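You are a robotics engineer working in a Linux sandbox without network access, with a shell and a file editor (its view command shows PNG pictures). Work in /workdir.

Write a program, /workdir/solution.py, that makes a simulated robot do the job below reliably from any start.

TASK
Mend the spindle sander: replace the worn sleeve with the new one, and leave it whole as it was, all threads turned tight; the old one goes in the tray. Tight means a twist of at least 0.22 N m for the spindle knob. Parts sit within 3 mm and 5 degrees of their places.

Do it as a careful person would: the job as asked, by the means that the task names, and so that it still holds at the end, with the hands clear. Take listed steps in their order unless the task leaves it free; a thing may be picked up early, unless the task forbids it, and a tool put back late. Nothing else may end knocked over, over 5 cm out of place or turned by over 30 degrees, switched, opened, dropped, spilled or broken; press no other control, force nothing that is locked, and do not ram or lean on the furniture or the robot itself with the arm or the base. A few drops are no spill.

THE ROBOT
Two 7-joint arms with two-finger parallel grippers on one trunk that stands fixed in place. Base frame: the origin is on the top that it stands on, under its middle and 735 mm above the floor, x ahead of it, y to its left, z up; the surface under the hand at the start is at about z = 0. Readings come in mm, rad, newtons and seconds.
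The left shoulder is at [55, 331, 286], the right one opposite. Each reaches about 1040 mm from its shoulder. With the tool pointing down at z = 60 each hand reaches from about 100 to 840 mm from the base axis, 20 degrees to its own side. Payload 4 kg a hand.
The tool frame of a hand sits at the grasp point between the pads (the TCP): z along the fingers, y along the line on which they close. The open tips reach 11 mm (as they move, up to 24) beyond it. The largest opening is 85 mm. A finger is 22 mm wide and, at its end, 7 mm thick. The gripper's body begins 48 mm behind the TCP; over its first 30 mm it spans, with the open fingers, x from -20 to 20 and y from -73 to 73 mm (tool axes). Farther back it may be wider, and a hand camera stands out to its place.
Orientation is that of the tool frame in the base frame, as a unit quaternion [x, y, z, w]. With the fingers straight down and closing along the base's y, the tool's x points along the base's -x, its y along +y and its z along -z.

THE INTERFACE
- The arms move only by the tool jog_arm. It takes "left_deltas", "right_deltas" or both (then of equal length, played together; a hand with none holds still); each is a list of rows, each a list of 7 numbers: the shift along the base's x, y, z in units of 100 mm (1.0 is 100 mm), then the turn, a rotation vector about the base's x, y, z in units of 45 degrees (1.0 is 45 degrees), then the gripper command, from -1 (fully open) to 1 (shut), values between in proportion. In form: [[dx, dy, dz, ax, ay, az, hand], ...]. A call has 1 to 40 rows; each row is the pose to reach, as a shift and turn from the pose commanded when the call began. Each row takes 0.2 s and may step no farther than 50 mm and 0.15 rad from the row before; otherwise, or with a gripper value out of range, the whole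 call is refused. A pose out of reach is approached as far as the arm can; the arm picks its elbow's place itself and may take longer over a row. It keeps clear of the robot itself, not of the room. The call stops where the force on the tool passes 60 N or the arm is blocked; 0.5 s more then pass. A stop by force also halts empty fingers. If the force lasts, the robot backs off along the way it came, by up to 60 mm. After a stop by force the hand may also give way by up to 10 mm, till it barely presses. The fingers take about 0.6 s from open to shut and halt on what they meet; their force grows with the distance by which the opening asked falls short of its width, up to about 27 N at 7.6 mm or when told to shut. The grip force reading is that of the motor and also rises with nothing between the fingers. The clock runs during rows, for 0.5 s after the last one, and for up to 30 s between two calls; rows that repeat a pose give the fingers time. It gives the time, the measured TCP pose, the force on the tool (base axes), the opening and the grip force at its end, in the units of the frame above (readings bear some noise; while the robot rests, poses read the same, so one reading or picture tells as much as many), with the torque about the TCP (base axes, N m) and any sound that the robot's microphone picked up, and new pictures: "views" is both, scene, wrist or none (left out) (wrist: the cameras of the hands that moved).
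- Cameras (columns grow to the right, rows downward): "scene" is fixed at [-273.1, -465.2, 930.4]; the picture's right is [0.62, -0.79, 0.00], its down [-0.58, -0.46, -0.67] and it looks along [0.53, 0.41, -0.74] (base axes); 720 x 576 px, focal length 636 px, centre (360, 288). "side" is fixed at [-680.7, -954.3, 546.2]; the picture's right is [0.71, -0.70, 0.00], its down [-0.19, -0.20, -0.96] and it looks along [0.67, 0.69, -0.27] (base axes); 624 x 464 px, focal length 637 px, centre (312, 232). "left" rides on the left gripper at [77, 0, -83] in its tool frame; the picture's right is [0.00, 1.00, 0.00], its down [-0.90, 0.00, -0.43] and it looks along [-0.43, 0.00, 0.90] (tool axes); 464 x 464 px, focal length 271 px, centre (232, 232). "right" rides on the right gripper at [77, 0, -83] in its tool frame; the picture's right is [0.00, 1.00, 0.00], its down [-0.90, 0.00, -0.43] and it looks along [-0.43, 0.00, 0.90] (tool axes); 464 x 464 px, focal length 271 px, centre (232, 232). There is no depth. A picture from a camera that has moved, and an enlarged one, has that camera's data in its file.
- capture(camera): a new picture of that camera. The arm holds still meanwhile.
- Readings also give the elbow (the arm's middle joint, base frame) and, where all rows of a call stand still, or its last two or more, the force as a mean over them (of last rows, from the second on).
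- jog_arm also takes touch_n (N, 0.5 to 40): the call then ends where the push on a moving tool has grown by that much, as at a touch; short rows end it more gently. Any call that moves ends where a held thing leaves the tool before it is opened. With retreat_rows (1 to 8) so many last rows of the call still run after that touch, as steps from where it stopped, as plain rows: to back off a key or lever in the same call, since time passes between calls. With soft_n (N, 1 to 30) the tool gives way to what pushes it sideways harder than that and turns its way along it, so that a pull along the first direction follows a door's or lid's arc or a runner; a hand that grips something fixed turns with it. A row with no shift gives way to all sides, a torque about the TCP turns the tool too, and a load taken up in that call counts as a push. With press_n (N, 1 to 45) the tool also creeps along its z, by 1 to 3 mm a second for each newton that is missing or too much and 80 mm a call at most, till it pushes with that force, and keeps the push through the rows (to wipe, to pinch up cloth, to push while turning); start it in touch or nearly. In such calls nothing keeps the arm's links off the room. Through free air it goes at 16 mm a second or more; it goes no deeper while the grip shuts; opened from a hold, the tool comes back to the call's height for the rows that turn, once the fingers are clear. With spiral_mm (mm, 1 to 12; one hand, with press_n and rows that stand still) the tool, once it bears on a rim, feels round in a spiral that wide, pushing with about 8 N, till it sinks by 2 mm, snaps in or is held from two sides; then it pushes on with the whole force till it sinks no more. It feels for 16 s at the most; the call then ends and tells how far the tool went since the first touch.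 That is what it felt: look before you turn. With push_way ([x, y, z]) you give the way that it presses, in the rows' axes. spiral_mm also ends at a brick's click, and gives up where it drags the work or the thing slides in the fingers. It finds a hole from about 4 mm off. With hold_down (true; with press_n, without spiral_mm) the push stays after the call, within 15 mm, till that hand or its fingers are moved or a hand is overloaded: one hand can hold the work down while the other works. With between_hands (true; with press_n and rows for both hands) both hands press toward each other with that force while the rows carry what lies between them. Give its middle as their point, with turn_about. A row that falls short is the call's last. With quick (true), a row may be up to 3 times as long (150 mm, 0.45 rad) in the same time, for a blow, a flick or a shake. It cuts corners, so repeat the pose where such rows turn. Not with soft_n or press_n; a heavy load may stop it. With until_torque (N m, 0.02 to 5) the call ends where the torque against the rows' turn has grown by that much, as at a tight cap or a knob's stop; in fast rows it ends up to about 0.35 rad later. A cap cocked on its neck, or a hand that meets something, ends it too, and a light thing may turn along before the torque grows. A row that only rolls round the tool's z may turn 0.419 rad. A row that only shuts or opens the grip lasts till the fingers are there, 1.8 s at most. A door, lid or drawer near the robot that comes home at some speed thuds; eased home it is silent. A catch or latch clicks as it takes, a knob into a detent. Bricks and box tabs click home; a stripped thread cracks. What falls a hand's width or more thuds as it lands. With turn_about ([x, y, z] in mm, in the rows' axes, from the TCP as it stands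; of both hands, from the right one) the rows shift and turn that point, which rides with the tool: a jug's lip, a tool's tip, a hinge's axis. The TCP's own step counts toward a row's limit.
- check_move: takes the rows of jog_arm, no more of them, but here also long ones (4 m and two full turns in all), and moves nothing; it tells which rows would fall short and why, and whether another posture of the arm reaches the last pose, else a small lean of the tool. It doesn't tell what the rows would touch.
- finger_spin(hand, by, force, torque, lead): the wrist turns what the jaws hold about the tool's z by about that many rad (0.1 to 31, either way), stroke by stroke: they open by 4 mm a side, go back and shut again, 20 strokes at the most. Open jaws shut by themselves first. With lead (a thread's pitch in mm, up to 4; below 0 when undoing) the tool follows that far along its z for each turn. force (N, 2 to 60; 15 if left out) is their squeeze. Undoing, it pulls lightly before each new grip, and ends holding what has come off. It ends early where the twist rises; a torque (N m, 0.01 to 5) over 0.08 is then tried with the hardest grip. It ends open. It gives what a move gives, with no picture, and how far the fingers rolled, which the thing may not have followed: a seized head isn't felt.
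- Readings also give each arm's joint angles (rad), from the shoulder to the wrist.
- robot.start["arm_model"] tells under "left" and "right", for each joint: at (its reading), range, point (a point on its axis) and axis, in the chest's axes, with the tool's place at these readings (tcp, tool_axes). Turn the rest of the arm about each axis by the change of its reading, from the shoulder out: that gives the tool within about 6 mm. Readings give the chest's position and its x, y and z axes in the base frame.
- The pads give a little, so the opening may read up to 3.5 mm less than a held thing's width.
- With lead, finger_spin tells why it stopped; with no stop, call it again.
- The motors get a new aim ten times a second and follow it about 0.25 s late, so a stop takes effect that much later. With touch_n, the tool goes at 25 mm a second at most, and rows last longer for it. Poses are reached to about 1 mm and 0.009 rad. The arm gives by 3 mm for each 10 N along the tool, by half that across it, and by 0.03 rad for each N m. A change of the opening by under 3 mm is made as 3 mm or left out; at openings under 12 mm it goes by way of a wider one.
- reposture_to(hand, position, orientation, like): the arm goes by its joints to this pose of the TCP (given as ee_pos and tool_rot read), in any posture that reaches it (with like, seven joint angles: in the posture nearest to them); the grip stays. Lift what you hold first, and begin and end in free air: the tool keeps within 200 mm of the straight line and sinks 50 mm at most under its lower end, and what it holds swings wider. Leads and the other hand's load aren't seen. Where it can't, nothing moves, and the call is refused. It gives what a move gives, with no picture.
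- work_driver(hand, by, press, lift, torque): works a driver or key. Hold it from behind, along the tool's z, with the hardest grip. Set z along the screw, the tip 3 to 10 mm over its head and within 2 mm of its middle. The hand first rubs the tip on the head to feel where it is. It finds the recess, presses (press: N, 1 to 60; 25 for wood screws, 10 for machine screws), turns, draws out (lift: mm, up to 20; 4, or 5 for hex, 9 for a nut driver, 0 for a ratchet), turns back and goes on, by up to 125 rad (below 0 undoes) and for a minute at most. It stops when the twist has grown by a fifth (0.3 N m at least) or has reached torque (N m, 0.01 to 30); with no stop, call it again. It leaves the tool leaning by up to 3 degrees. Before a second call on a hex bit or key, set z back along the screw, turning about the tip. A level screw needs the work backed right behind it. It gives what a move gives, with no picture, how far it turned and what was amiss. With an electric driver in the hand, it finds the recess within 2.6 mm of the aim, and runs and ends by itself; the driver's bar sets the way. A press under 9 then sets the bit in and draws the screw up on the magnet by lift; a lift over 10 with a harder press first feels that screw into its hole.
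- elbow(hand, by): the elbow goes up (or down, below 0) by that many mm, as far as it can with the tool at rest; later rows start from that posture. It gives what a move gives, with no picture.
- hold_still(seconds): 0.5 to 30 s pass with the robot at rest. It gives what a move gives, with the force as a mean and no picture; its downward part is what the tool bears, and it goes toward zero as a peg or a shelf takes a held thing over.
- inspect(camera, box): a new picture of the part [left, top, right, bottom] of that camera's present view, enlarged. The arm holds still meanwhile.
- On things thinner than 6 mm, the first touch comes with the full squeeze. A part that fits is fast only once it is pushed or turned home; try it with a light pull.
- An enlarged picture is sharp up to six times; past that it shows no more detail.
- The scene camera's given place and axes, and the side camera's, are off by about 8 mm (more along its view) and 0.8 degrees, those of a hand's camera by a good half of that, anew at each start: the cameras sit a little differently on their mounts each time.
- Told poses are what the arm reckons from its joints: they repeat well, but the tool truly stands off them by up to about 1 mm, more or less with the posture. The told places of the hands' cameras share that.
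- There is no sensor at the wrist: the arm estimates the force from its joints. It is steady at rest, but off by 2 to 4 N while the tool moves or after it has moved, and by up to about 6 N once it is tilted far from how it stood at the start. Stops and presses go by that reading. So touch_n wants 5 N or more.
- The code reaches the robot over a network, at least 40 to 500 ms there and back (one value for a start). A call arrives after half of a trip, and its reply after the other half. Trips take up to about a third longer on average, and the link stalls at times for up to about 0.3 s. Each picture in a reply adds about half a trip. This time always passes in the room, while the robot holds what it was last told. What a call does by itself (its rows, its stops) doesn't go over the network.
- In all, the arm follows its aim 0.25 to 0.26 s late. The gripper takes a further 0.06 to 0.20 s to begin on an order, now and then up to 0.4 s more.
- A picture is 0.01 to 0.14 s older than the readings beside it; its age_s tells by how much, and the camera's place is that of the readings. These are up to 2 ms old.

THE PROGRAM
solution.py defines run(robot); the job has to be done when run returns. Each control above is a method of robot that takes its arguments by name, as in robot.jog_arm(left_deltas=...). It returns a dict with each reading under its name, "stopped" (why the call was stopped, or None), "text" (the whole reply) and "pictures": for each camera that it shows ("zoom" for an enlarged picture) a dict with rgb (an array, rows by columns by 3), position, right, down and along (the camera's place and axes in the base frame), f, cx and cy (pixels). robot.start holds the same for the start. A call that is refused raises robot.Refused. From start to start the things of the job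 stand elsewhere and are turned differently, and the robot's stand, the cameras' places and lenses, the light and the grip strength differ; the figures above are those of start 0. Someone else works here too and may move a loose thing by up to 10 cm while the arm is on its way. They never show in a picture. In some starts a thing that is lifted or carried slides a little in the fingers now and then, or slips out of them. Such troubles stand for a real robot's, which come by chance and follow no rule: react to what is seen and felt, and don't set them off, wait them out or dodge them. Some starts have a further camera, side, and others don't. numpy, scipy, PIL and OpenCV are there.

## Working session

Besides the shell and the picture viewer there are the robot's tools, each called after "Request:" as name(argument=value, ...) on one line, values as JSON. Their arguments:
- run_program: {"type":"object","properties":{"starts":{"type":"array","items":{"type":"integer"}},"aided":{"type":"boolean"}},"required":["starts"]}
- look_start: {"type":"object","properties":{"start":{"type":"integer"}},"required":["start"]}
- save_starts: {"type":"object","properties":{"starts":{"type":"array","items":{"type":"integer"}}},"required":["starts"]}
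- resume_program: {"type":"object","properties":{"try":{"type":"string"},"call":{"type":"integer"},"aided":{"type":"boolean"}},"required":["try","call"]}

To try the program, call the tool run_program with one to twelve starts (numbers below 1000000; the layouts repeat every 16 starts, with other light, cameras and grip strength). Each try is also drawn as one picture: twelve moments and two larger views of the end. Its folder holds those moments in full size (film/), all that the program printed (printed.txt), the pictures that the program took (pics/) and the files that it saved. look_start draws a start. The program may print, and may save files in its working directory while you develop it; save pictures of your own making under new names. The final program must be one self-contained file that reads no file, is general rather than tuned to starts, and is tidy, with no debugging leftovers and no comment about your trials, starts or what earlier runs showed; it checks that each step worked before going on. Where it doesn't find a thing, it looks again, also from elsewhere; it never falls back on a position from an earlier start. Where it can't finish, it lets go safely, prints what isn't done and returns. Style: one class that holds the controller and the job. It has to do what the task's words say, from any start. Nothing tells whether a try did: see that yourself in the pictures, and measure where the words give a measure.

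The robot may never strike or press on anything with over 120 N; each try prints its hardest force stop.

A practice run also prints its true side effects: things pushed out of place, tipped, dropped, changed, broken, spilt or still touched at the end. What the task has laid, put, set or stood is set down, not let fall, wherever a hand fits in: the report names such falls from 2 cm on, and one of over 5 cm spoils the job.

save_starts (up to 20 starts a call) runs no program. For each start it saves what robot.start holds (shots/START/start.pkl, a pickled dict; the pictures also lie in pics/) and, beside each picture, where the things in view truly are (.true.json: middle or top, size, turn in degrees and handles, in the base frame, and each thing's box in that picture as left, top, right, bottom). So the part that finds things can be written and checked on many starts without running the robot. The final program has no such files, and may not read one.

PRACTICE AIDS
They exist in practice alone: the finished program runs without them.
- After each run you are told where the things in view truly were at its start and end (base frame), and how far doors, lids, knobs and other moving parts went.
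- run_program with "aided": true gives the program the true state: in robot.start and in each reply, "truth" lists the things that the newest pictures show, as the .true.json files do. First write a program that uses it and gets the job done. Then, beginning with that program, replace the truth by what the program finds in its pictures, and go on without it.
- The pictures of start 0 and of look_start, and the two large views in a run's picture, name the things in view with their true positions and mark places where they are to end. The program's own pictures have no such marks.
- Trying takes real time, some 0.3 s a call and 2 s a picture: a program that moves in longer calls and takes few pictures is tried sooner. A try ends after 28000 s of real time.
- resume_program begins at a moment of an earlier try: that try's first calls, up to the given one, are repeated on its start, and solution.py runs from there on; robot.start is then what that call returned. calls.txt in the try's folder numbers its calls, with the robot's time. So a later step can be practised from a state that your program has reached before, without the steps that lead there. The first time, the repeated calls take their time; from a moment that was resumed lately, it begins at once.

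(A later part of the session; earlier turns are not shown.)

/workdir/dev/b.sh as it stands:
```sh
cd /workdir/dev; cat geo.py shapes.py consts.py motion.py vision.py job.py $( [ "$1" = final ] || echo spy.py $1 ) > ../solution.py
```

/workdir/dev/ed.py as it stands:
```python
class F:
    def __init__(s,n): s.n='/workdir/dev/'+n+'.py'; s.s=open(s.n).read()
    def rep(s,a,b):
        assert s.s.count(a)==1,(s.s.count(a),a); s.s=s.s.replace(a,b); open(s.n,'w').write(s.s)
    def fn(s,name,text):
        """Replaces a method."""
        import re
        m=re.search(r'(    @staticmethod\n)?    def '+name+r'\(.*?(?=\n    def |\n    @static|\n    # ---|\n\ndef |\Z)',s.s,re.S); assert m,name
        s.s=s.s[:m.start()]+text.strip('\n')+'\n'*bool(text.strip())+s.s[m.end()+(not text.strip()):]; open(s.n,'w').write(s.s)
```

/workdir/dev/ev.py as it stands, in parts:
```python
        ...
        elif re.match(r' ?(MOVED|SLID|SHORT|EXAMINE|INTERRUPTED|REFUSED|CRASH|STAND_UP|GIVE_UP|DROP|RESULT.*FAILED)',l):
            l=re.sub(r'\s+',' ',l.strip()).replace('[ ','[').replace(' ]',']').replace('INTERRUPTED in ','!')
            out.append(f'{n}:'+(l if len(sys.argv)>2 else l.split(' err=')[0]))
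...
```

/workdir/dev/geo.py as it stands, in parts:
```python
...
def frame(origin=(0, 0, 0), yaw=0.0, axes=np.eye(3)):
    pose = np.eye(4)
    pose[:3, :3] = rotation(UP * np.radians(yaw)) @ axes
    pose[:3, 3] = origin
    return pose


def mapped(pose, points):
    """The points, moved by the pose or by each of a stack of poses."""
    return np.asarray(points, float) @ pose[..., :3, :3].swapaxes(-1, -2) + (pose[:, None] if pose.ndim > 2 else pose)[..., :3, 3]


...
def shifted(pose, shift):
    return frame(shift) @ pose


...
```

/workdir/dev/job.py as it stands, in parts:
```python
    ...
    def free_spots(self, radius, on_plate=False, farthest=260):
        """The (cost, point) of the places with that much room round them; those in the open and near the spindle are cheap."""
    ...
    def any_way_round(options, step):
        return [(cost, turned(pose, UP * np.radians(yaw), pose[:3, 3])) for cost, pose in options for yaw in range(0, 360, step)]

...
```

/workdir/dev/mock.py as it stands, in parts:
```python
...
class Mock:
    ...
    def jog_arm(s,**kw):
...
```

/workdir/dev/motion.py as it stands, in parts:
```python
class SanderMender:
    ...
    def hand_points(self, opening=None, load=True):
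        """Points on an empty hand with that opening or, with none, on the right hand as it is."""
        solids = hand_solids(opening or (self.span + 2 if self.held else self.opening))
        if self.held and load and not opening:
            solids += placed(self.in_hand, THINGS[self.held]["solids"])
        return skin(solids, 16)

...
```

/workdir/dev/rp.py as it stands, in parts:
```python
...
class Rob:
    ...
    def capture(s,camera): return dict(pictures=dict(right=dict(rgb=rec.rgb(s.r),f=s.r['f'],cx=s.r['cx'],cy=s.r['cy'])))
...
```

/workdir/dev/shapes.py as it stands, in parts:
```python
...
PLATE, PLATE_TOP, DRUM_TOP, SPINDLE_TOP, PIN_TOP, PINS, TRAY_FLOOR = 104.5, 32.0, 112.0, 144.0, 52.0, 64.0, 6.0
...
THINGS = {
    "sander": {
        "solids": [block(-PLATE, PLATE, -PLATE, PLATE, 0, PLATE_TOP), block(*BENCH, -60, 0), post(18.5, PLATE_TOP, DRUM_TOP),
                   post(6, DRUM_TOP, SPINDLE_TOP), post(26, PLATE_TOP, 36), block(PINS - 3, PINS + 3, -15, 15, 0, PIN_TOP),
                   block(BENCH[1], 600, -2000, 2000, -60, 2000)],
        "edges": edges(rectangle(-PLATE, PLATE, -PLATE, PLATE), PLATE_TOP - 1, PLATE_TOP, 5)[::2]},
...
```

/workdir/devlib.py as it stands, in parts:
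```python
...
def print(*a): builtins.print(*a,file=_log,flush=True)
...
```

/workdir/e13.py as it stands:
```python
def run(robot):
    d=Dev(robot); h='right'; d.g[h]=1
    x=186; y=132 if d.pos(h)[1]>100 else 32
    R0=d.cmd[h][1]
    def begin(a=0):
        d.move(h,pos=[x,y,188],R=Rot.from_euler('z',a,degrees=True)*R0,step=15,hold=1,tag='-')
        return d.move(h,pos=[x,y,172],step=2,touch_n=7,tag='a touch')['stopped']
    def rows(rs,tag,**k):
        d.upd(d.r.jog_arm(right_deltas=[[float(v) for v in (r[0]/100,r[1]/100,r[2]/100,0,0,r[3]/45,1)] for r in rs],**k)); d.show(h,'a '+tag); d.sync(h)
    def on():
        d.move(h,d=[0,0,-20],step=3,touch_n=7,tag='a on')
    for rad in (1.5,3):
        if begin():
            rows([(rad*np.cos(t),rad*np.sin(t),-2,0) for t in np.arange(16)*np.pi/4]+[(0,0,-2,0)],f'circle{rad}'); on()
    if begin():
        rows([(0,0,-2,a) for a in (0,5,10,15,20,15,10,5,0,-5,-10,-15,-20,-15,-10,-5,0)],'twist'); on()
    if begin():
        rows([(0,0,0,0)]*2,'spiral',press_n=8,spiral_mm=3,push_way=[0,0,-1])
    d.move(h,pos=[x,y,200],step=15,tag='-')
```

```bash
cd /workdir/dev; export OMP_NUM_THREADS=1 OPENBLAS_NUM_THREADS=1; pgrep -fa "m3.py|mock.py"; cat /tmp/b.txt | tail -5; (timeout 300 python m6.py f1_1 f1_7 > /tmp/a.txt 2>&1 & timeout 300 python m6.py f1_10 f1_5 f1_12 > /tmp/c.txt 2>&1; wait); cat /tmp/a.txt /tmp/c.txt | cut -c1-140
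```

```text
f2_1 6 knob tilt 90 at [-19. -46.  32.] dir 128 the hand has no way to the knob [0] 1
f2_4 6 new sleeve tilt 90 at [ -41. -156.    0.] dir 53 ok [3] 19
f2_5 6 collar tilt 90 at [ 28. -33.  32.] dir -158 the hand has no way to the collar [0] 1
f2_12 13 knob tilt 54 at [45. 33. 32.] dir -56 the hand has no way to the knob [0] 2
== f1_1 guard [237. 113.  26.] tilt 90 head -139 z [-0.8 -0.7  0. ] {'sa': [0.0, 0.0], 'le': [148.0, -338.0], 'tr': [54.0, 235.0], 'ne': [-1
  grip 50 [-5.  0. 86.] z [ 1.  -0.  -0.2] lean 9
  put [ -82. -300.   26.] tilt 90 head 21 z [0.8 0.7 0. ] lean 9
  grip 50 [-4.  0. 57.] z [ 0.9 -0.  -0.5] lean 27
  put [-135.  397.   26.] tilt 90 head -83 z [ 0.7 -0.8  0. ] lean 27
  grip 50 [-4.  0. 57.] z [ 0.9 -0.  -0.5] lean 27
  put [-135.  397.   26.] tilt 90 head -58 z [ 0.7 -0.8  0. ] lean 27
  grip 50 [-4.  0. 57.] z [ 0.9 -0.  -0.5] lean 27
  put [-135.  397.   26.] tilt 90 head -64 z [ 0.7 -0.8  0. ] lean 27
  grip 50 [-4.  0. 57.] z [ 0.9 -0.  -0.5] lean 27
  put [-135.  397.   26.] tilt 90 head -61 z [ 0.7 -0.8  0. ] lean 27
  FAIL the guard can't be stood up 36
== f1_7 guard [187. -46.  24.] tilt 64 head -72 z [-0.3  0.9  0.4] {'sa': [0.0, 0.0], 'le': [148.0, -338.0], 'tr': [54.0, 235.0], 'ne': [-10
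  grip 50 [  3.  -0. 116.] z [-0.6 -0.  -0.8] lean 27
  put [155. 460.  24.] tilt 64 head 48 z [-0.6 -0.7  0.4] lean 27
  grip 50 [  3.   0. 116.] z [-0.6  0.  -0.8] lean 27
  put [154. 459.  24.] tilt 64 head 48 z [-0.6 -0.7  0.4] lean 27
  grip 50 [  3.   0. 116.] z [-0.6  0.  -0.8] lean 27
  put [154. 459.  24.] tilt 64 head 48 z [-0.6 -0.7  0.4] lean 27
  grip 50 [  3.   0. 116.] z [-0.6  0.  -0.8] lean 27
  put [154. 459.  24.] tilt 64 head 48 z [-0.6 -0.7  0.4] lean 27
  grip 50 [  3.   0. 116.] z [-0.6  0.  -0.8] lean 27
  put [154. 459.  24.] tilt 64 head 48 z [-0.6 -0.7  0.4] lean 27
  FAIL the guard can't be stood up 41
== f1_10 guard [31. 48. 58.] tilt 90 head -18 z [ 0.9 -0.3  0. ] {'sa': [0.0, 0.0], 'le': [137.0, -337.0], 'tr': [54.0, 235.0], 'wo': [54.0,
  grip 50 [-5. -0. 86.] z [ 1.  -0.  -0.2] lean 9
  put [-14. 472.  26.] tilt 90 head -83 z [ 0.2 -1.   0. ] lean 9
  grip 50 [-4.  0. 57.] z [ 0.9 -0.  -0.5] lean 27
  put [-14. 472.  26.] tilt 90 head 93 z [ 0.2 -1.  -0. ] lean 27
  grip 50 [-5.  0. 57.] z [ 0.9 -0.  -0.5] lean 27
  put [-14. 472.  26.] tilt 90 head -77 z [ 0.2 -1.  -0. ] lean 27
  grip 50 [-4.  0. 57.] z [ 0.9 -0.  -0.5] lean 27
  put [-14. 472.  26.] tilt 90 head -80 z [ 0.2 -1.  -0. ] lean 27
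  grip 50 [-4.  0. 57.] z [ 0.9 -0.  -0.5] lean 27
  put [-14. 472.  26.] tilt 90 head -81 z [ 0.2 -1.  -0. ] lean 27
  FAIL the guard can't be stood up 36
== f1_5 guard [ 78. -83.  56.] tilt 64 head -85 z [-0.1  0.9  0.4] {'sa': [0.0, 0.0], 'le': [148.0, -338.0], 'tr': [54.0, 235.0], 'ne': [-71
  grip 50 [ 5. -0. 56.] z [-1.   0.  -0.3] lean 9
  ok 2
== f1_12 guard [138. -34.  25.] tilt 90 head -24 z [0.4 0.9 0. ] {'sa': [0.0, 0.0], 'le': [135.0, -344.0], 'tr': [54.0, 235.0], 'wo': [54.0,
  grip 10 [  0. -15.  56.] z [-0.   1.  -0.2] lean 9
  ok 3
```

```bash
cd /workdir/dev; export OMP_NUM_THREADS=1 OPENBLAS_NUM_THREADS=1; cat > /tmp/e.py <<'EOF'
import sys; sys.path.insert(0,'/workdir/dev')
from ed import F
j=F('job')
j.fn('grounded','''
    def grounded(self, axes):
        """The pose of the held thing, so turned, with its footprint round the origin and it or the fingers just
        down; and the radius of that footprint."""
        pose = frame(axes=axes)
        points = mapped(pose, THINGS[self.held]["edges"][:, 0])
        fingers = mapped(pose @ np.linalg.inv(self.in_hand), self.hand_points(load=False))
        foot = points[points[:, 2] < points[:, 2].min() + PLATE_TOP]
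        middle = np.r_[(foot.min(0) + foot.max(0))[:2] / 2, min(foot[:, 2].min(), fingers[:, 2].min() - 1)]
        return shifted(pose, -middle), np.hypot(*(foot - middle)[:, :2].T).max()
''')
j.rep('''        spots = sorted(self.free_spots(THINGS[name]["size"] / 2, name != "guard", farthest=420), key=lambda spot: spot[0])
        places = self.any_way_round([(cost / 3, frame(spot)) for cost, spot in spots[::len(spots) // 45 + 1]], 30)
''','')
j.rep('''                rest = self.grounded(axes)
                goals =''','''                rest, radius = self.grounded(axes)
                spots = sorted(self.free_spots(radius, name not in ("guard", "washer"), farthest=420), key=lambda spot: spot[0])
                places = self.any_way_round([(cost / 3, frame(spot)) for cost, spot in spots[::len(spots) // 60 + 1]], 30)
                goals =''')
j.rep('rest = frame() if standing else self.grounded(axes)','rest = frame() if standing else self.grounded(axes)[0]')
EOF
python /tmp/e.py; sh b.sh; (timeout 400 python m6.py f1_1 f1_7 f1_8 f1_9 > /tmp/a.txt 2>&1 & timeout 400 python m6.py f1_10 f1_5 f1_12 f1_14 f1_15 f1_19 > /tmp/c.txt 2>&1; wait); cat /tmp/a.txt /tmp/c.txt | cut -c1-90
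```

```text
== f1_1 guard [237. 113.  26.] tilt 90 head -139 z [-0.8 -0.7  0. ] {'sa': [0.0, 0.0], 'le
  grip 50 [-5.  0. 86.] z [ 1.  -0.  -0.2] lean 9
  put [163. -42.   0.] tilt 0 head -53 z [0. 0. 1.] lean 67
  grip 50 [ -0.   0. 118.] z [-0. -0. -1.] lean 0
  ok 12
== f1_7 guard [187. -46.  24.] tilt 64 head -72 z [-0.3  0.9  0.4] {'sa': [0.0, 0.0], 'le'
  grip 50 [  3.  -0. 116.] z [-0.6 -0.  -0.8] lean 27
  put [165.   0.   0.] tilt 0 head 97 z [0. 0. 1.] lean 37
  grip 50 [  0.  -0. 118.] z [-0.  0. -1.] lean 0
  ok 5
== f1_8 guard [199. 116.  26.] tilt 90 head 171 z [-1.   0.2  0. ] {'sa': [0.0, 0.0], 'le'
  grip 50 [-4. -0. 57.] z [ 0.9 -0.  -0.5] lean 27
  put [165.  45.   0.] tilt 0 head -23 z [0. 0. 1.] lean 63
  grip 50 [ -0.  -0. 118.] z [-0. -0. -1.] lean 0
  ok 4
== f1_9 guard [245.  23.  26.] tilt 90 head 159 z [-0.9  0.4  0. ] {'sa': [0.0, 0.0], 'le'
  grip 50 [-4.  0. 57.] z [ 0.9 -0.  -0.5] lean 27
  put [165.  30.   0.] tilt 0 head -53 z [0. 0. 1.] lean 63
  grip 50 [  0.   0. 118.] z [-0.  0. -1.] lean 0
  ok 4
== f1_10 guard [31. 48. 58.] tilt 90 head -18 z [ 0.9 -0.3  0. ] {'sa': [0.0, 0.0], 'le': 
  grip 50 [-5. -0. 86.] z [ 1.  -0.  -0.2] lean 9
  put [163.  48.   0.] tilt 0 head -53 z [0. 0. 1.] lean 67
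  grip 50 [  0.  -0. 118.] z [ 0. -0. -1.] lean 0
  ok 3
== f1_5 guard [ 78. -83.  56.] tilt 64 head -85 z [-0.1  0.9  0.4] {'sa': [0.0, 0.0], 'le'
  grip 50 [ 5. -0. 56.] z [-1.   0.  -0.3] lean 9
  put [ -27. -163.    0.] tilt 0 head 37 z [0. 0. 1.] lean 60
  grip 50 [ -0.   0. 118.] z [ 0.  0. -1.] lean 0
  ok 10
== f1_12 guard [138. -34.  25.] tilt 90 head -24 z [0.4 0.9 0. ] {'sa': [0.0, 0.0], 'le': 
  grip 10 [  0. -15.  56.] z [-0.   1.  -0.2] lean 9
  put [162.  46.   0.] tilt 0 head -113 z [0. 0. 1.] lean 67
  grip 50 [ -0.   0. 118.] z [ 0. -0. -1.] lean 0
  ok 7
== f1_14 guard [-59.  67.  58.] tilt 90 head 26 z [0.9 0.4 0. ] {'sa': [0.0, 0.0], 'le': [
  grip 50 [-5. -0. 86.] z [ 1.  -0.  -0.2] lean 9
  put [162.  46.   0.] tilt 0 head -23 z [0. 0. 1.] lean 67
  grip 50 [  0.  -0. 118.] z [-0. -0. -1.] lean 0
  ok 6
== f1_15 guard [176.  43.  25.] tilt 90 head 23 z [-0.4  0.9  0. ] {'sa': [0.0, 0.0], 'le'
  grip 10 [  0. -15.  56.] z [-0.   0.9 -0.3] lean 18
  ok 23
== f1_19 guard [175.  30.  24.] tilt 64 head -83 z [-0.1  0.9  0.4] {'sa': [0.0, 0.0], 'le
  grip 50 [  4.  -0. 115.] z [-0.7  0.  -0.7] lean 18
  put [165.   0.   0.] tilt 0 head 97 z [0. 0. 1.] lean 46
  grip 50 [  0.  -0. 118.] z [-0.  0. -1.] lean 0
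  ok 3
```

```bash
cd /workdir/dev; sh b.sh drop.py; python -c "import ast;ast.parse(open('/workdir/solution.py').read())"
```

```text
(no output)
```

Request:
run_program(starts=[50,51,52,53], aided=true)

```text
start 50: the program ran to its end; ended at 2300 s after 959 calls; force stops 0; side effects: none; picture: runs/036_start50/film.png
truly, at the start (base frame, mm): new sleeve middle [95.0, -87.0, 37.0], turned -84.0 degrees; drum washer middle [186.0, 132.0, 116.0], turned -96.0 degrees; brass collar middle [186.0, 132.0, 127.0], turned -96.0 degrees; spindle guard middle [218.0, 129.0, 101.0], turned -96.0 degrees; spindle knob middle [186.0, 132.0, 147.0], turned -96.0 degrees; worn sleeve middle [186.0, 132.0, 73.0], turned -96.0 degrees; worn tray top [268.0, 360.0, 6.0], turned -96.0 degrees; leaflet middle [279.0, -214.0, 133.0], turned -95.0 degrees; tray middle [268.0, 360.0, 18.0], turned -96.0 degrees
truly, at the end (base frame, mm): rubber drum middle [186.0, 132.0, 74.0], turned -97.0 degrees; new sleeve middle [140.0, -14.0, 37.0], turned -26.0 degrees; drum washer middle [186.0, 133.0, 116.0], turned -127.0 degrees; brass collar middle [187.0, 133.0, 127.0], turned -171.0 degrees; spindle guard middle [218.0, 129.0, 101.0], turned -96.0 degrees; spindle knob middle [140.0, 132.0, 45.0], turned 75.0 degrees; worn sleeve middle [266.0, 361.0, 43.0], turned -97.0 degrees; worn tray top [268.0, 360.0, 6.0], turned -96.0 degrees; tray middle [268.0, 360.0, 18.0], turned -96.0 degrees; leaflet middle [279.0, -214.0, 133.0], turned -95.0 degrees

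start 51: the program ran to its end; ended at 920 s after 435 calls; force stops 0; side effects: none; picture: runs/036_start51/film.png
truly, at the start (base frame, mm): new sleeve middle [103.0, -82.0, 37.0], turned -6.0 degrees; drum washer middle [186.0, 132.0, 116.0], turned -97.0 degrees; brass collar middle [186.0, 132.0, 127.0], turned -97.0 degrees; spindle guard middle [218.0, 129.0, 101.0], turned -97.0 degrees; spindle knob middle [186.0, 132.0, 147.0], turned -97.0 degrees; worn sleeve middle [186.0, 132.0, 73.0], turned -97.0 degrees; worn tray top [268.0, 359.0, 6.0], turned -97.0 degrees; leaflet middle [292.0, -222.0, 133.0], turned -97.0 degrees; tray middle [268.0, 359.0, 18.0], turned -97.0 degrees
truly, at the end (base frame, mm): new sleeve middle [187.0, 132.0, 73.0], turned -26.0 degrees; drum washer middle [187.0, 132.0, 116.0], turned -157.0 degrees; brass collar middle [187.0, 132.0, 127.0], turned -156.0 degrees; spindle guard middle [218.0, 129.0, 101.0], turned -97.0 degrees; spindle knob middle [186.0, 132.0, 147.0], turned 142.0 degrees; worn sleeve middle [269.0, 361.0, 43.0], turned -96.0 degrees; worn tray top [268.0, 359.0, 6.0], turned -97.0 degrees; tray middle [268.0, 359.0, 18.0], turned -97.0 degrees; leaflet middle [292.0, -222.0, 133.0], turned -97.0 degrees

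start 52: the program ran to its end; ended at 692 s after 321 calls; force stops 0; side effects: none; picture: runs/036_start52/film.png
truly, at the start (base frame, mm): new sleeve middle [51.0, -113.0, 37.0], turned -177.0 degrees; drum washer middle [186.0, 32.0, 116.0], turned -97.0 degrees; brass collar middle [186.0, 32.0, 127.0], turned -97.0 degrees; spindle guard middle [218.0, 29.0, 101.0], turned -97.0 degrees; spindle knob middle [186.0, 32.0, 147.0], turned -97.0 degrees; worn sleeve middle [186.0, 32.0, 73.0], turned -97.0 degrees; worn tray top [268.0, 259.0, 6.0], turned -97.0 degrees; tray middle [268.0, 259.0, 18.0], turned -97.0 degrees; leaflet middle [278.0, -326.0, 133.0], turned -95.0 degrees
truly, at the end (base frame, mm): new sleeve middle [187.0, 33.0, 73.0], turned -155.0 degrees; drum washer middle [186.0, 32.0, 116.0], turned -142.0 degrees; brass collar middle [186.0, 32.0, 127.0], turned -51.0 degrees; spindle guard middle [219.0, 29.0, 101.0], turned -96.0 degrees; spindle knob middle [186.0, 32.0, 147.0], turned 42.0 degrees; worn sleeve middle [267.0, 260.0, 43.0], turned -97.0 degrees; worn tray top [268.0, 259.0, 6.0], turned -97.0 degrees; tray middle [268.0, 259.0, 18.0], turned -97.0 degrees; leaflet middle [278.0, -326.0, 133.0], turned -95.0 degrees

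start 53: the program ran to its end; ended at 956 s after 522 calls; force stops 0; side effects: none; picture: runs/036_start53/film.png
truly, at the start (base frame, mm): new sleeve middle [125.0, -157.0, 37.0], turned 104.0 degrees; drum washer middle [186.0, 32.0, 116.0], turned -96.0 degrees; brass collar middle [186.0, 32.0, 127.0], turned -96.0 degrees; spindle guard middle [218.0, 29.0, 101.0], turned -96.0 degrees; spindle knob middle [186.0, 32.0, 147.0], turned -96.0 degrees; worn sleeve middle [186.0, 32.0, 73.0], turned -96.0 degrees; worn tray top [268.0, 260.0, 6.0], turned -96.0 degrees; leaflet middle [290.0, -312.0, 133.0], turned -96.0 degrees; tray middle [268.0, 260.0, 18.0], turned -96.0 degrees
truly, at the end (base frame, mm): new sleeve middle [186.0, 33.0, 73.0], turned 113.0 degrees; drum washer middle [186.0, 32.0, 116.0], turned 114.0 degrees; brass collar middle [233.0, 34.0, 39.0], turned -50.0 degrees; spindle guard middle [321.0, 31.0, 69.0], turned -120.0 degrees; spindle knob middle [186.0, 32.0, 147.0], turned 74.0 degrees; worn sleeve middle [266.0, 260.0, 43.0], turned -36.0 degrees; worn tray top [268.0, 260.0, 6.0], turned -97.0 degrees; tray middle [268.0, 260.0, 18.0], turned -97.0 degrees; leaflet middle [290.0, -312.0, 133.0], turned -96.0 degrees
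```

```bash
cd /workdir; for s in 50 51 52 53; do echo "== $s"; grep -E "^ ?(DROP|RESULT|EXAMINE|INTERRUPTED|STAND_UP|REFUSED|CRASH|MOVED|SHORT)" runs/036_start$s/log.txt | sed -E 's/ +/ /g; s/\[ /[/g; s/INTERRUPTED in /!/; s/RESULT/=>/; s/EXAMINE/EX/; s/False err/e/' | grep -v "dropped on purpose" | cut -c1-100 | uniq -c | sed -E 's/^ +1 //; s/^ +//' | head -48 | tr '\n' '|'; echo; done
```

```text
== 50
=> guard g ok 30|=> knob g ok 164|=> collar g ok 26|=> washer g ok 25|=> worn sleeve g ok 33|SHORT new sleeve 74.3|SHORT new sleeve 75.9|SHORT new sleeve 74.2|SHORT new sleeve 74.7|SHORT new sleeve 74.2|SHORT new sleeve 76.2|SHORT new sleeve 75.8|SHORT new sleeve 75.9|!fit the new sleeve didn't go on|SHORT new sleeve 74.8|SHORT new sleeve 74.6|SHORT new sleeve 74.9|SHORT new sleeve 74.1|SHORT new sleeve 76.2|2  SHORT new sleeve 76.1|SHORT new sleeve 75.3|!fit the new sleeve didn't go on|SHORT new sleeve 74.4|2  SHORT new sleeve 74.5|SHORT new sleeve 74.2|SHORT new sleeve 76.1|SHORT new sleeve 76.3|SHORT new sleeve 76.2|SHORT new sleeve 76.0|!fit the new sleeve didn't go on|SHORT new sleeve 75.1|SHORT new sleeve 74.4|SHORT new sleeve 74.9|SHORT new sleeve 74.2|SHORT new sleeve 76.3|SHORT new sleeve 76.1|SHORT new sleeve 76.4|SHORT new sleeve 75.7|!fit the new sleeve didn't go on|SHORT new sleeve 74.4|SHORT new sleeve 74.0|SHORT new sleeve 73.9|SHORT new sleeve 73.5|SHORT new sleeve 75.8|SHORT new sleeve 76.4|SHORT new sleeve 74.5|SHORT new sleeve 75.8|!fit the new sleeve didn't go on|
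== 51
=> guard g ok 34|=> knob g ok 186|=> collar g ok 32|=> washer g ok 33|=> worn sleeve g ok 39|SHORT new sleeve 73.6|SHORT new sleeve 73.4|SHORT new sleeve 73.5|SHORT new sleeve 73.7|SHORT new sleeve 73.4|SHORT new sleeve 76.3|SHORT new sleeve 75.6|SHORT new sleeve 74.0|!fit the new sleeve didn't go on|SHORT new sleeve 73.5|SHORT new sleeve 73.7|2  SHORT new sleeve 73.5|SHORT new sleeve 76.4|SHORT new sleeve 73.6|SHORT new sleeve 73.4|SHORT new sleeve 76.7|!fit the new sleeve didn't go on|SHORT new sleeve 73.5|SHORT new sleeve 73.8|SHORT new sleeve 73.5|SHORT new sleeve 73.9|SHORT new sleeve 76.0|SHORT new sleeve 74.0|SHORT new sleeve 73.4|SHORT new sleeve 76.5|!fit the new sleeve didn't go on|SHORT new sleeve 72.8|SHORT new sleeve 72.4|SHORT new sleeve 70.8|=> new sleeve g ok 215|=> washer g ok 31|=> collar g ok 31|=> knob g ok 233|=> guard g ok 33|
== 52
=> guard g ok 31|=> knob g ok 175|=> collar g ok 26|=> washer g ok 31|=> worn sleeve g ok 36|SHORT new sleeve 73.3|=> new sleeve g ok 40|=> washer g ok 35|=> collar g ok 26|=> knob g ok 202|=> guard g ok 32|
== 53
=> guard g ok 30|=> knob g ok 176|=> collar g ok 26|=> washer g ok 36|=> worn sleeve g ok 34|=> new sleeve g ok 40|=> washer g ok 34|MOVED collar #50 0.05 off=inf |EX collar True 0.91 [232.7 33.4 39.1] 0 e=[-0.3 -0.6 0.1] tilt 0/0|7 !take the hand has no way to the collar|=> collar g FAILED the hand has no way to the collar|=> knob g ok 215|SHORT guard 14.0|SHORT guard 13.7|4  SHORT guard 14.0|!fit the guard didn't go on|SHORT guard 13.8|SHORT guard 14.0|SHORT guard 20.0|SHORT guard 20.2|SHORT guard 14.0|SHORT guard 20.2|!fit the guard didn't go on|SHORT guard 14.1|SHORT guard 20.3|SHORT guard 14.6|SHORT guard 20.6|SHORT guard 20.4|SHORT guard 14.5|!fit the guard didn't go on|SHORT guard 20.7|SHORT guard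 20.5|SHORT guard 14.2|SHORT guard 20.5|SHORT guard 20.7|SHORT guard 20.6|!fit the guard didn't go on|2  SHORT guard 20.6|SHORT guard 14.3|2  SHORT guard 20.6|SHORT guard 20.8|!fit the guard didn't go on|SHORT guard 20.6|SHORT guard 20.9|SHORT guard 14.4|SHORT guard 20.4|SHORT guard 20.9|SHORT guard 20.4|
```

```bash
cd /workdir; for s in 50 51; do grep -A44 "^TAKE new sleeve" runs/036_start$s/log.txt | sed -E 's/ el=\[[^]]*\]//; s/ +/ /g; s/stopped \(right hand\)//; s/dq=.*//' | cut -c1-120 | head -$([ $s = 50 ] && echo 44 || echo 26); grep -E "^ (sander|axis)" runs/036_start$s/log.txt | tail -12 | sed -n '1p;$p'; done
```

```text
TAKE new sleeve
 169 rep0 t=327 p=[245.4 111.5 226.2] y=-157 l=11 F=[-1 0 0] w=60.4 q7=-0.6 
 170 rep0 t=329 p=[ 94.3 -87.9 311. ] y=165 l=28 F=[-2 -1 0] w=60.4 q7=-1.0 
 171 rep0 t=331 p=[ 97. -66. 215.8] y=166 l=30 F=[-1 0 2] w=60.4 q7=-0.8 
 172 rep0 t=332 p=[ 93.7 -87.6 124.4] y=165 l=28 F=[-2 -1 0] w=60.4 q7=-0.6 
 confirm new sleeve #38 0.73 off=0.9 err=[ 0.1 -0.2 0.1] tilt 0/0
 174 jog2 t=334 p=[ 95.6 -87.4 124.3] y=165 l=28 F=[-2 0 0] w=60.4 q7=-0.6 
 175 jog12 t=337 p=[ 95.3 -87.1 68.6] y=165 l=28 F=[-1 -1 1] w=60.4 q7=-0.4 
 confirm new sleeve #39 0.74 off=0.7 err=[ 0.6 -0.7 0.1] tilt 0/0
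 177 jog2 t=338 p=[ 95.5 -87. 69. ] y=165 l=28 F=[ 0 -1 2] w=39.3 q7=-0.4 
 gauge new sleeve #40 0.67 err=[ 0.8 -0.1 0.1] tilt 0/0
 179 jog3 t=340 p=[ 95.1 -87.3 93.5] y=165 l=28 F=[-1 -2 1] w=38.8 q7=-0.5 
FIT new sleeve
 gauge new sleeve #41 0.58 err=[ 0.4 -0.4 0.6] tilt 0/0
 181 rep0 t=343 p=[ 94.5 -87.1 228.2] y=165 l=28 F=[-2 -1 -1] w=38.8 q7=-0.9 
 182 rep0 t=344 p=[150.8 22.5 236.4] y=162 l=28 F=[-1 -2 -1] w=38.8 q7=-1.0 
 183 rep0 t=346 p=[186. 132.8 227.9] y=159 l=28 F=[-2 -3 1] w=38.8 q7=-1.2 
 gauge new sleeve #42 0.64 err=[ 0.3 -0.4 0. ] tilt 0/0
 185 jog2 t=347 p=[186.3 132.1 228.1] y=159 l=28 F=[-2 -2 0] w=38.8 q7=-1.2 
 186 jog34 t=351 p=[186.5 131.7 179.3] y=158 l=28 F=[-1 -1 3] w=38.8 q7=-1.1 stopped in row 14 (right hand): TOUCH
 SHORT new sleeve 74.3
 187 jog1 t=352 p=[186.4 131.6 185.8] y=158 l=28 F=[-2 -1 0] w=38.8 q7=-1.1 
 gauge new sleeve #43 0.62 err=[ 0.5 -0.5 -0.1] tilt 0/0
 189 jog3 t=353 p=[186.8 132. 186.3] y=172 l=28 F=[-1 0 0] w=38.8 q7=-1.0 
 190 jog27 t=355 p=[186. 131.4 180.9] y=171 l=28 F=[-2 -1 1] w=38.8 q7=-1.0 stopped in row 6 (right hand): TOUCH
 SHORT new sleeve 75.9
 191 jog1 t=356 p=[186.2 131.7 188.4] y=171 l=28 F=[-2 -2 0] w=38.8 q7=-1.0 
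 gauge new sleeve #44 0.60 err=[ 1.6 -0.5 0.5] tilt 0/0
 193 jog3 t=357 p=[186. 131.9 188. ] y=-176 l=28 F=[-2 0 0] w=38.8 q7=-0.9 
 194 jog27 t=359 p=[186.9 131.8 179.2] y=-176 l=28 F=[ 0 -2 2] w=38.4 q7=-0.9 stopped in row 8 (right hand): TOUCH
 SHORT new sleeve 74.2
 195 jog1 t=360 p=[186. 131.6 186.4] y=-175 l=28 F=[-1 -1 0] w=38.4 q7=-0.9 
 gauge new sleeve #45 0.55 err=[ 0.2 -0.4 0.5] tilt 0/0
 197 jog3 t=362 p=[187.3 132.2 186.4] y=-162 l=28 F=[-2 0 1] w=38.4 q7=-0.8 
 198 jog27 t=364 p=[185.9 131.7 179.7] y=-162 l=28 F=[ 0 -2 2] w=38.4 q7=-0.7 stopped in row 6 (right hand): TOUCH
 SHORT new sleeve 74.7
 199 jog1 t=364 p=[186.3 132.3 187. ] y=-162 l=28 F=[-2 -1 0] w=38.4 q7=-0.8 
 gauge new sleeve #46 0.56 err=[0.7 0.5 0.1] tilt 0/0
 201 jog3 t=366 p=[187.9 131.5 186.3] y=-150 l=28 F=[-1 -1 0] w=38.4 q7=-0.6 
 202 jog27 t=368 p=[186.9 132.6 179.2] y=-149 l=28 F=[-2 -1 2] w=38.4 q7=-0.6 stopped in row 6 (right hand): TOUCH
 SHORT new sleeve 74.2
 203 jog1 t=369 p=[187.7 131.5 186.2] y=-149 l=28 F=[0 0 0] w=38.4 q7=-0.6 
 gauge new sleeve #47 0.59 err=[ 1.2 -0.5 0.3] tilt 0/0
 205 jog3 t=370 p=[185. 132. 185.8] y=-137 l=28 F=[-1 0 0] w=38.4 q7=-0.5 
 axis [186.5 132. ]
 axis [186.6 132. ]
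TAKE new sleeve
 167 rep0 t=377 p=[180.1 159.9 183.4] y=-95 l=15 F=[-2 2 -1] w=60.1 q7=0.1 
 168 rep0 t=380 p=[102.9 -81.3 190.7] y=-75 l=0 F=[-1 2 0] w=60.1 q7=0.4 
 169 rep0 t=382 p=[103. -81.4 124.1] y=-75 l=0 F=[0 1 3] w=60.1 q7=0.3 
 confirm new sleeve #38 0.74 off=0.7 err=[-0.4 0.6 0.1] tilt 0/0
 171 jog2 t=384 p=[102.5 -80.5 124.1] y=-75 l=0 F=[0 1 2] w=60.1 q7=0.3 
 172 jog12 t=387 p=[102.6 -82. 68.8] y=-75 l=0 F=[2 0 2] w=60.1 q7=0.1 
 confirm new sleeve #39 0.67 off=0.1 err=[-0.6 0.5 0.1] tilt 0/0
 174 jog2 t=390 p=[102.6 -81.8 69.3] y=-75 l=0 F=[2 0 2] w=40.0 q7=0.1 
 gauge new sleeve #40 0.57 err=[-0.4 0.6 0.1] tilt 0/0
 176 jog3 t=392 p=[102.5 -81.9 94.7] y=-75 l=0 F=[ 0 1 -1] w=40.0 q7=0.2 
FIT new sleeve
 gauge new sleeve #41 0.58 err=[0.5 0.5 0.5] tilt 0/0
 178 rep0 t=396 p=[114.2 -75.1 157.4] y=-76 l=2 F=[1 0 0] w=40.0 q7=0.3 
 179 rep0 t=398 p=[102.8 -82.6 228.2] y=-75 l=0 F=[ 0 -1 1] w=40.0 q7=0.4 
 180 rep0 t=399 p=[140.7 30.6 241.9] y=-93 l=2 F=[2 1 2] w=40.0 q7=0.2 
 181 rep0 t=401 p=[186.7 132.8 228.1] y=-112 l=0 F=[2 0 0] w=40.0 q7=-0.1 
 gauge new sleeve #42 0.62 err=[ 0.9 1.1 -0.1] tilt 0/0
 183 jog2 t=404 p=[186.6 131.3 228.2] y=-112 l=0 F=[2 0 0] w=40.0 q7=-0.1 
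 184 jog35 t=408 p=[187.1 132.3 178.9] y=-112 l=0 F=[0 1 3] w=40.0 q7=-0.1 stopped in row 15 (right hand): TOUCH
 SHORT new sleeve 73.6
 185 jog1 t=409 p=[186.9 131.9 186. ] y=-112 l=0 F=[-1 2 2] w=40.0 q7=-0.1 
 gauge new sleeve #43 0.55 err=[0.1 0.2 0.8] tilt 0/0
 187 jog3 t=411 p=[186.4 132. 185.7] y=-98 l=0 F=[0 1 2] w=40.0 q7=0.1 
 188 jog26 t=413 p=[187.1 132.4 178.7] y=-99 l=0 F=[0 1 3] w=40.0 q7=0.1 stopped in row 7 (right hand): TOUCH
 SHORT new sleeve 73.4
 axis [186.9 132.4]
 axis [186.8 132.6]
```

```bash
cd /workdir; grep -l -E "spiral_mm|press_n" *.py dev/*.py dev/old/*/* dev/old/*.py runs/*/solution.py 2>/dev/null | head -20; ls runs/036_start50; for f in runs/0{1[5-9],2,35,36}*/log.txt; do n=$(grep -E "(SHORT|short) new sleeve" $f | awk '{printf "%s ", $4}' | cut -c1-70); [ -n "$n" ] && echo "$(echo $f | cut -d/ -f2) $n"; done
```

```text
devlib.py
e13.py
runs/003_start0/solution.py
runs/004_start0/solution.py
runs/005_start0/solution.py
runs/006_start0/solution.py
runs/007_start0/solution.py
runs/008_start0/solution.py
runs/008_start1/solution.py
runs/008_start10/solution.py
runs/008_start11/solution.py
runs/008_start2/solution.py
runs/008_start3/solution.py
runs/008_start4/solution.py
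runs/008_start5/solution.py
runs/008_start6/solution.py
runs/008_start7/solution.py
runs/008_start8/solution.py
runs/008_start9/solution.py
runs/010_start0/solution.py
calls.txt
film
film.png
log.txt
pics
printed.txt
records.pkl
solution.py
027_start20 0.0 
027_start21 72.7 71.6 69.8 68.5 67.4 67.4 66.4 64.7 64.1 61.9 78.1 75.6 71.8 70.8 
027_start23 0.4 116.4 73.8 57.8 55.2 32.2 29.8 73.7 73.5 72.6 70.7 66.1 28.7 27.4 
027_start28 73.4 73.0 72.6 72.0 71.2 71.2 70.2 -0.4 
027_start29 0.3 
027_start33 0.4 
029_start40 -0.0 
029_start41 0.1 
029_start42 72.4 -0.2 
029_start45 -0.0 
035_start2003 57.3 -0.0 
035_start43 0.1 
035_start44 64.0 -0.3 
035_start46 72.9 0.1 
036_start50 74.3 75.9 74.2 74.7 74.2 76.2 75.8 75.9 74.8 74.6 74.9 74.1 76.2 76.1 
036_start51 73.6 73.4 73.5 73.7 73.4 76.3 75.6 74.0 73.5 73.7 73.5 73.5 76.4 73.6 
036_start52 73.3 0.3 
036_start53 0.2 
```

```bash
cd /workdir; sed -n '183,188p' runs/036_start50/calls.txt | cut -c1-160; cat > solution.py <<'EOF'
import numpy as np
from PIL import Image
def run(robot):
    r = robot.capture(camera="scene")
    for t in r["truth"]:
        if "drum" in t["name"] or "sleeve" in t["name"]: print(t)
    r = robot.capture(camera="right")
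    for t in r["truth"]:
        if "drum" in t["name"] or "new" in t["name"]: print(t)
    r = robot.inspect(camera="right", box=[132, 150, 332, 400])
EOF
grep -n -B2 -A12 "spiral_mm" e13.py | head -60
```

```text
183 346.0 s reposture_to
184 346.1 s capture
185 347.4 s jog_arm
186 350.8 s jog_arm
187 351.6 s jog_arm
188 351.6 s capture
16-        rows([(0,0,-2,a) for a in (0,5,10,15,20,15,10,5,0,-5,-10,-15,-20,-15,-10,-5,0)],'twist'); on()
17-    if begin():
18:        rows([(0,0,0,0)]*2,'spiral',press_n=8,spiral_mm=3,push_way=[0,0,-1])
19-    d.move(h,pos=[x,y,200],step=15,tag='-')
```

Request:
resume_program(try="036_start50", call=185, aided=true)

```text
start 50: the program ran to its end; ended at 348 s after 3 calls; force stops 0; side effects: spindle sleeve is still touched; picture: runs/037_start50/film.png
truly, at the start (base frame, mm): new sleeve middle [95.0, -87.0, 37.0], turned -84.0 degrees; drum washer middle [186.0, 132.0, 116.0], turned -96.0 degrees; brass collar middle [186.0, 132.0, 127.0], turned -96.0 degrees; spindle guard middle [218.0, 129.0, 101.0], turned -96.0 degrees; spindle knob middle [186.0, 132.0, 147.0], turned -96.0 degrees; worn sleeve middle [186.0, 132.0, 73.0], turned -96.0 degrees; worn tray top [268.0, 360.0, 6.0], turned -96.0 degrees; leaflet middle [279.0, -214.0, 133.0], turned -95.0 degrees; tray middle [268.0, 360.0, 18.0], turned -96.0 degrees
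truly, at the end (base frame, mm): rubber drum middle [186.0, 132.0, 74.0], turned -97.0 degrees; new sleeve middle [186.0, 132.0, 196.0], turned -91.0 degrees; drum washer middle [347.0, 84.0, 4.0], turned -141.0 degrees; brass collar middle [192.0, 57.0, 39.0], turned -141.0 degrees; spindle guard middle [326.0, 178.0, 69.0], turned -97.0 degrees; spindle knob middle [120.0, 80.0, 45.0], turned 75.0 degrees; worn sleeve middle [266.0, 361.0, 43.0], turned -97.0 degrees; worn tray top [268.0, 360.0, 6.0], turned -96.0 degrees; tray middle [268.0, 360.0, 18.0], turned -96.0 degrees; leaflet middle [279.0, -214.0, 133.0], turned -95.0 degrees
{'name': 'rubber drum', 'centre': [186.0, 132.0, 74.0], 'size': [37.0, 37.0, 76.0], 'yaw': -97.0, 'tilt': 0, 'foot_top_z': [36.0, 112.0]}
{'name': 'new sleeve', 'centre': [186.0, 132.0, 196.0], 'size': [43.0, 43.0, 74.0], 'yaw': -91.0, 'tilt': 0, 'foot_top_z': [159.0, 233.0]}
{'name': 'drum washer', 'centre': [347.0, 84.0, 4.0], 'size': [46.0, 46.0, 8.0], 'yaw': -141.0, 'tilt': 0, 'foot_top_z': [0.0, 8.0]}
{'name': 'worn sleeve', 'centre': [266.0, 361.0, 43.0], 'size': [43.0, 43.0, 74.0], 'yaw': -97.0, 'tilt': 0, 'foot_top_z': [6.0, 80.0]}
{'name': 'rubber drum', 'centre': [186.0, 132.0, 74.0], 'size': [37.0, 37.0, 76.0], 'yaw': -97.0, 'tilt': 0, 'foot_top_z': [36.0, 112.0]}
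{'name': 'new sleeve', 'centre': [186.0, 132.0, 196.0], 'size': [43.0, 43.0, 74.0], 'yaw': -91.0, 'tilt': 0, 'foot_top_z': [159.0, 233.0]}
{'name': 'drum washer', 'centre': [347.0, 84.0, 4.0], 'size': [46.0, 46.0, 8.0], 'yaw': -141.0, 'tilt': 0, 'foot_top_z': [0.0, 8.0]}
```

```bash
cd /workdir; cat e13.py; for r in 016_start0 017_start0; do diff -q e13.py runs/$r/solution.py >/dev/null; tail -5 runs/$r/solution.py | cut -c1-100 | head -2; cut -c1-170 runs/$r/printed.txt | head -40; done; ls runs/037_start50/pics
```

```text
def run(robot):
    d=Dev(robot); h='right'; d.g[h]=1
    x=186; y=132 if d.pos(h)[1]>100 else 32
    R0=d.cmd[h][1]
    def begin(a=0):
        d.move(h,pos=[x,y,188],R=Rot.from_euler('z',a,degrees=True)*R0,step=15,hold=1,tag='-')
        return d.move(h,pos=[x,y,172],step=2,touch_n=7,tag='a touch')['stopped']
    def rows(rs,tag,**k):
        d.upd(d.r.jog_arm(right_deltas=[[float(v) for v in (r[0]/100,r[1]/100,r[2]/100,0,0,r[3]/45,1)] for r in rs],**k)); d.show(h,'a '+tag); d.sync(h)
    def on():
        d.move(h,d=[0,0,-20],step=3,touch_n=7,tag='a on')
    for rad in (1.5,3):
        if begin():
            rows([(rad*np.cos(t),rad*np.sin(t),-2,0) for t in np.arange(16)*np.pi/4]+[(0,0,-2,0)],f'circle{rad}'); on()
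    if begin():
        rows([(0,0,-2,a) for a in (0,5,10,15,20,15,10,5,0,-5,-10,-15,-20,-15,-10,-5,0)],'twist'); on()
    if begin():
        rows([(0,0,0,0)]*2,'spiral',press_n=8,spiral_mm=3,push_way=[0,0,-1])
    d.move(h,pos=[x,y,200],step=15,tag='-')
    d.zoom('scene',[0,0,130],150)
    d.move(h,[200,-60,330],down(-180),views='wrist')
    d.move(h,[150,-100,230],down(-200),views='wrist'); cam()
    r=robot.capture(camera=h); print({k:v for k,v in r.items() if k!='pictures'}.keys()); d.upd(r); 
220_scene.json
220_scene.png
221_right.json
221_right.png
222_zoom.json
222_zoom.png
```

```bash
cd /workdir; cat > dev/exp_head.py <<'EOF'
import numpy as np
from scipy.spatial.transform import Rotation as Rot
np.set_printoptions(precision=1, suppress=True, linewidth=200)
class E:
    def __init__(s, robot):
        s.r = robot; s.d = robot.start; s.cmd = s.pos(); s.g = 1
    def pos(s): return np.array(s.d['right_ee_pos'])
    def rows(s, pts, **k):
        pts = [np.r_[p, 0, 0, 0][:6] for p in pts]
        s.d = s.r.jog_arm(right_deltas=[[*map(float, (p[:3] - s.cmd) / 100), *map(float, p[3:] / 45), s.g] for p in pts], **k)
        s.cmd = s.pos() if s.d['stopped'] or 'press_n' in k or 'soft_n' in k else pts[-1][:3]
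        return s.d['stopped']
    def go(s, p, step=10, hold=1, **k):
        p = np.array(p, float); n = int(np.linalg.norm(p - s.cmd) / step) + 1
        return s.rows([s.cmd + (p - s.cmd) * i / n for i in range(1, n + 1)] + [p] * hold, **k)
    def show(s, tag, o=0):
        extra = [l[:200] for l in s.d['text'].split('\n') if not l.startswith(('left_', 'right_', 'time', 'chest', 'hardest', 'stops so', 'head pan')) and 'joints allow' not in l and 'changed by as much' not in l]
        print(tag, s.pos() - o, 'F', np.array(s.d['right_wrist_force']), 'T', np.round(s.d['right_ft_torque'], 2).tolist(), 'w', s.d['right_width'], *extra)
EOF
cat dev/exp_head.py - > solution.py <<'EOF'
def run(robot):
    e = E(robot); o = np.array([*e.pos()[:2], 105.0]); print(o)
    e.go(o + (0, 0, 81))
    for dy in (-1.6, -0.8, 0, 0.8, 1.6):
        out = []
        for dx in (-1.6, -0.8, 0, 0.8, 1.6):
            e.go(o + (dx, dy, 80), hold=2); p = e.pos() - o
            e.go(o + (dx, dy, 55), step=1.5, hold=0, touch_n=7); q = e.pos() - o
            out.append(f'({p[0]:4.1f},{p[1]:4.1f})>({q[0]:4.1f},{q[1]:4.1f}) {q[2]:.1f}')
            e.go((*e.pos()[:2], 185), hold=0)
        print(' | '.join(out))
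EOF
```

```text
(no output)
```

Request:
resume_program(try="036_start50", call=185, aided=true)

```text
start 50: the program ran to its end; ended at 449 s after 76 calls; force stops 0; side effects: spindle sleeve is still touched; picture: runs/038_start50/film.png
truly, at the start (base frame, mm): new sleeve middle [95.0, -87.0, 37.0], turned -84.0 degrees; drum washer middle [186.0, 132.0, 116.0], turned -96.0 degrees; brass collar middle [186.0, 132.0, 127.0], turned -96.0 degrees; spindle guard middle [218.0, 129.0, 101.0], turned -96.0 degrees; spindle knob middle [186.0, 132.0, 147.0], turned -96.0 degrees; worn sleeve middle [186.0, 132.0, 73.0], turned -96.0 degrees; worn tray top [268.0, 360.0, 6.0], turned -96.0 degrees; leaflet middle [279.0, -214.0, 133.0], turned -95.0 degrees; tray middle [268.0, 360.0, 18.0], turned -96.0 degrees
truly, at the end (base frame, mm): rubber drum middle [186.0, 132.0, 74.0], turned -95.0 degrees; new sleeve middle [187.0, 134.0, 153.0], turned -92.0 degrees; drum washer middle [347.0, 84.0, 4.0], turned -141.0 degrees; brass collar middle [192.0, 57.0, 39.0], turned -141.0 degrees; spindle guard middle [326.0, 178.0, 69.0], turned -97.0 degrees; spindle knob middle [120.0, 80.0, 45.0], turned 75.0 degrees; worn sleeve middle [266.0, 361.0, 43.0], turned -97.0 degrees; worn tray top [268.0, 360.0, 6.0], turned -96.0 degrees; tray middle [268.0, 360.0, 18.0], turned -96.0 degrees; leaflet middle [279.0, -214.0, 133.0], turned -95.0 degrees
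[186.3 132.  105. ]
(-1.3,-2.2)>(-1.2,-1.9) 76.3 | (-1.3,-2.4)>(-0.7,-1.5) 76.4 | (-0.1,-2.4)>( 0.5,-1.6) 75.8 | (-0.1,-2.1)>( 0.5,-1.5) 74.5 | ( 1.3,-2.4)>( 1.4,-1.5) 74.8
(-1.4,-1.7)>(-0.9,-1.2) 74.8 | (-1.8,-0.5)>(-1.4,-0.1) 75.0 | (-0.1,-2.2)>( 0.3,-1.1) 74.3 | ( 0.2,-1.2)>( 0.6,-0.7) 74.2 | ( 1.0,-2.1)>( 1.4,-1.1) 74.4
(-1.7,-0.6)>(-1.1,-0.2) 74.7 | (-1.1,-0.5)>(-0.7,-0.2) 74.5 | (-1.5,-0.3)>(-0.7,-0.1) 74.5 | ( 0.5,-0.1)>( 0.6,-0.2) 74.6 | ( 2.1,-0.2)>( 2.4, 0.5) 76.4
(-2.3, 0.9)>(-2.1, 0.8) 76.1 | (-1.3, 0.1)>(-0.8,-0.1) 74.4 | ( 0.0, 1.5)>( 0.2, 1.7) 76.2 | ( 0.7, 0.9)>( 0.4,-0.2) 74.4 | ( 1.6, 1.9)>( 1.9, 2.1) 76.3
(-1.7, 1.1)>(-1.5, 1.2) 76.3 | (-1.3, 2.0)>(-1.2, 1.8) 76.3 | ( 0.0, 1.7)>(-0.3, 1.4) 76.2 | ( 1.1, 1.6)>( 1.3, 1.9) 76.4 | ( 1.1, 1.4)>( 1.2, 1.5) 76.4
```

View /workdir/runs/037_start50/pics/222_zoom.png

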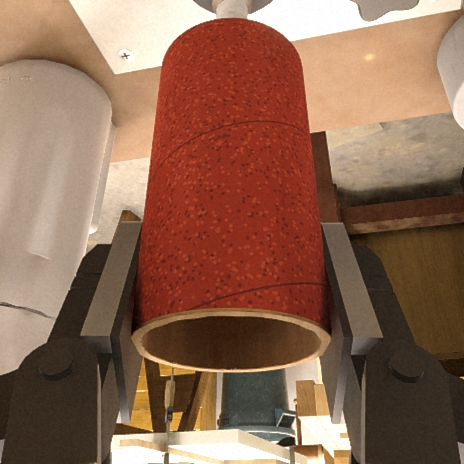

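```bash
cd /workdir; for f in runs/0{27,29,35,36}*/log.txt; do n=$(grep -E "(SHORT|short) new sleeve" $f | awk '{printf "%s ", $4}' | cut -c1-40); w=$(grep -B1 -m1 -E "(SHORT|short) new sleeve" $f | head -1 | grep -oE " l=[0-9]+| w=[0-9.]+" | tr -d '\n'); [ -n "$n" ] && echo "$(echo $f | cut -d/ -f2) $w : $n"; done
cat dev/exp_head.py - > solution.py <<'EOF'
def run(robot):
    e = E(robot); o = np.array([*e.pos()[:2], 105.0]); c = o + (0.1, -0.6, 0)
    def back(): e.go((*e.pos()[:2], 186), step=4, hold=0); e.go(c + (0, 0, 80), hold=2)
    e.go(c + (0, 0, 80), hold=2)
    for n in (7, 14, 22):
        e.go(c + (0, 0, 55), step=1.5, hold=0, touch_n=n); e.show(f'full grip {n} N', o)
    back()
    for w in (35, 38, 39.5, 41):
        e.g = 1 - 2 * w / 85
        e.rows([e.cmd] * 4); e.show(f'opening {w} grip {e.d["right_finger_force"]}', o)
        e.go(c + (0, 0, 55), step=1.5, hold=0, touch_n=7); e.show('  7 N', o)
        back()
    r = robot.capture(camera="right"); print([t for t in r["truth"] if "new" in t["name"] or "rubber" in t["name"]])
EOF
```

```text
027_start20  l=28 w=41.2 : 0.0 
027_start21  l=28 w=40.0 : 72.7 71.6 69.8 68.5 67.4 67.4 66.4 64.7 
027_start23  l=28 w=40.8 : 0.4 116.4 73.8 57.8 55.2 32.2 29.8 73.7 
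027_start28  l=15 w=39.1 : 73.4 73.0 72.6 72.0 71.2 71.2 70.2 -0.4 
027_start29  l=28 w=41.1 : 0.3 
027_start33  l=15 w=41.1 : 0.4 
029_start40  l=28 w=41.0 : -0.0 
029_start41  l=0 w=41.3 : 0.1 
029_start42  l=27 w=40.6 : 72.4 -0.2 
029_start45  l=28 w=41.2 : -0.0 
035_start2003  l=15 w=42.0 : 57.3 -0.0 
035_start43  l=14 w=40.2 : 0.1 
035_start44  l=15 w=41.6 : 64.0 -0.3 
035_start46  l=16 w=40.3 : 72.9 0.1 
036_start50  l=28 w=38.8 : 74.3 75.9 74.2 74.7 74.2 76.2 75.8 75.9 
036_start51  l=0 w=40.0 : 73.6 73.4 73.5 73.7 73.4 76.3 75.6 74.0 
036_start52  l=15 w=40.9 : 73.3 0.3 
036_start53  l=27 w=39.5 : 0.2 
```

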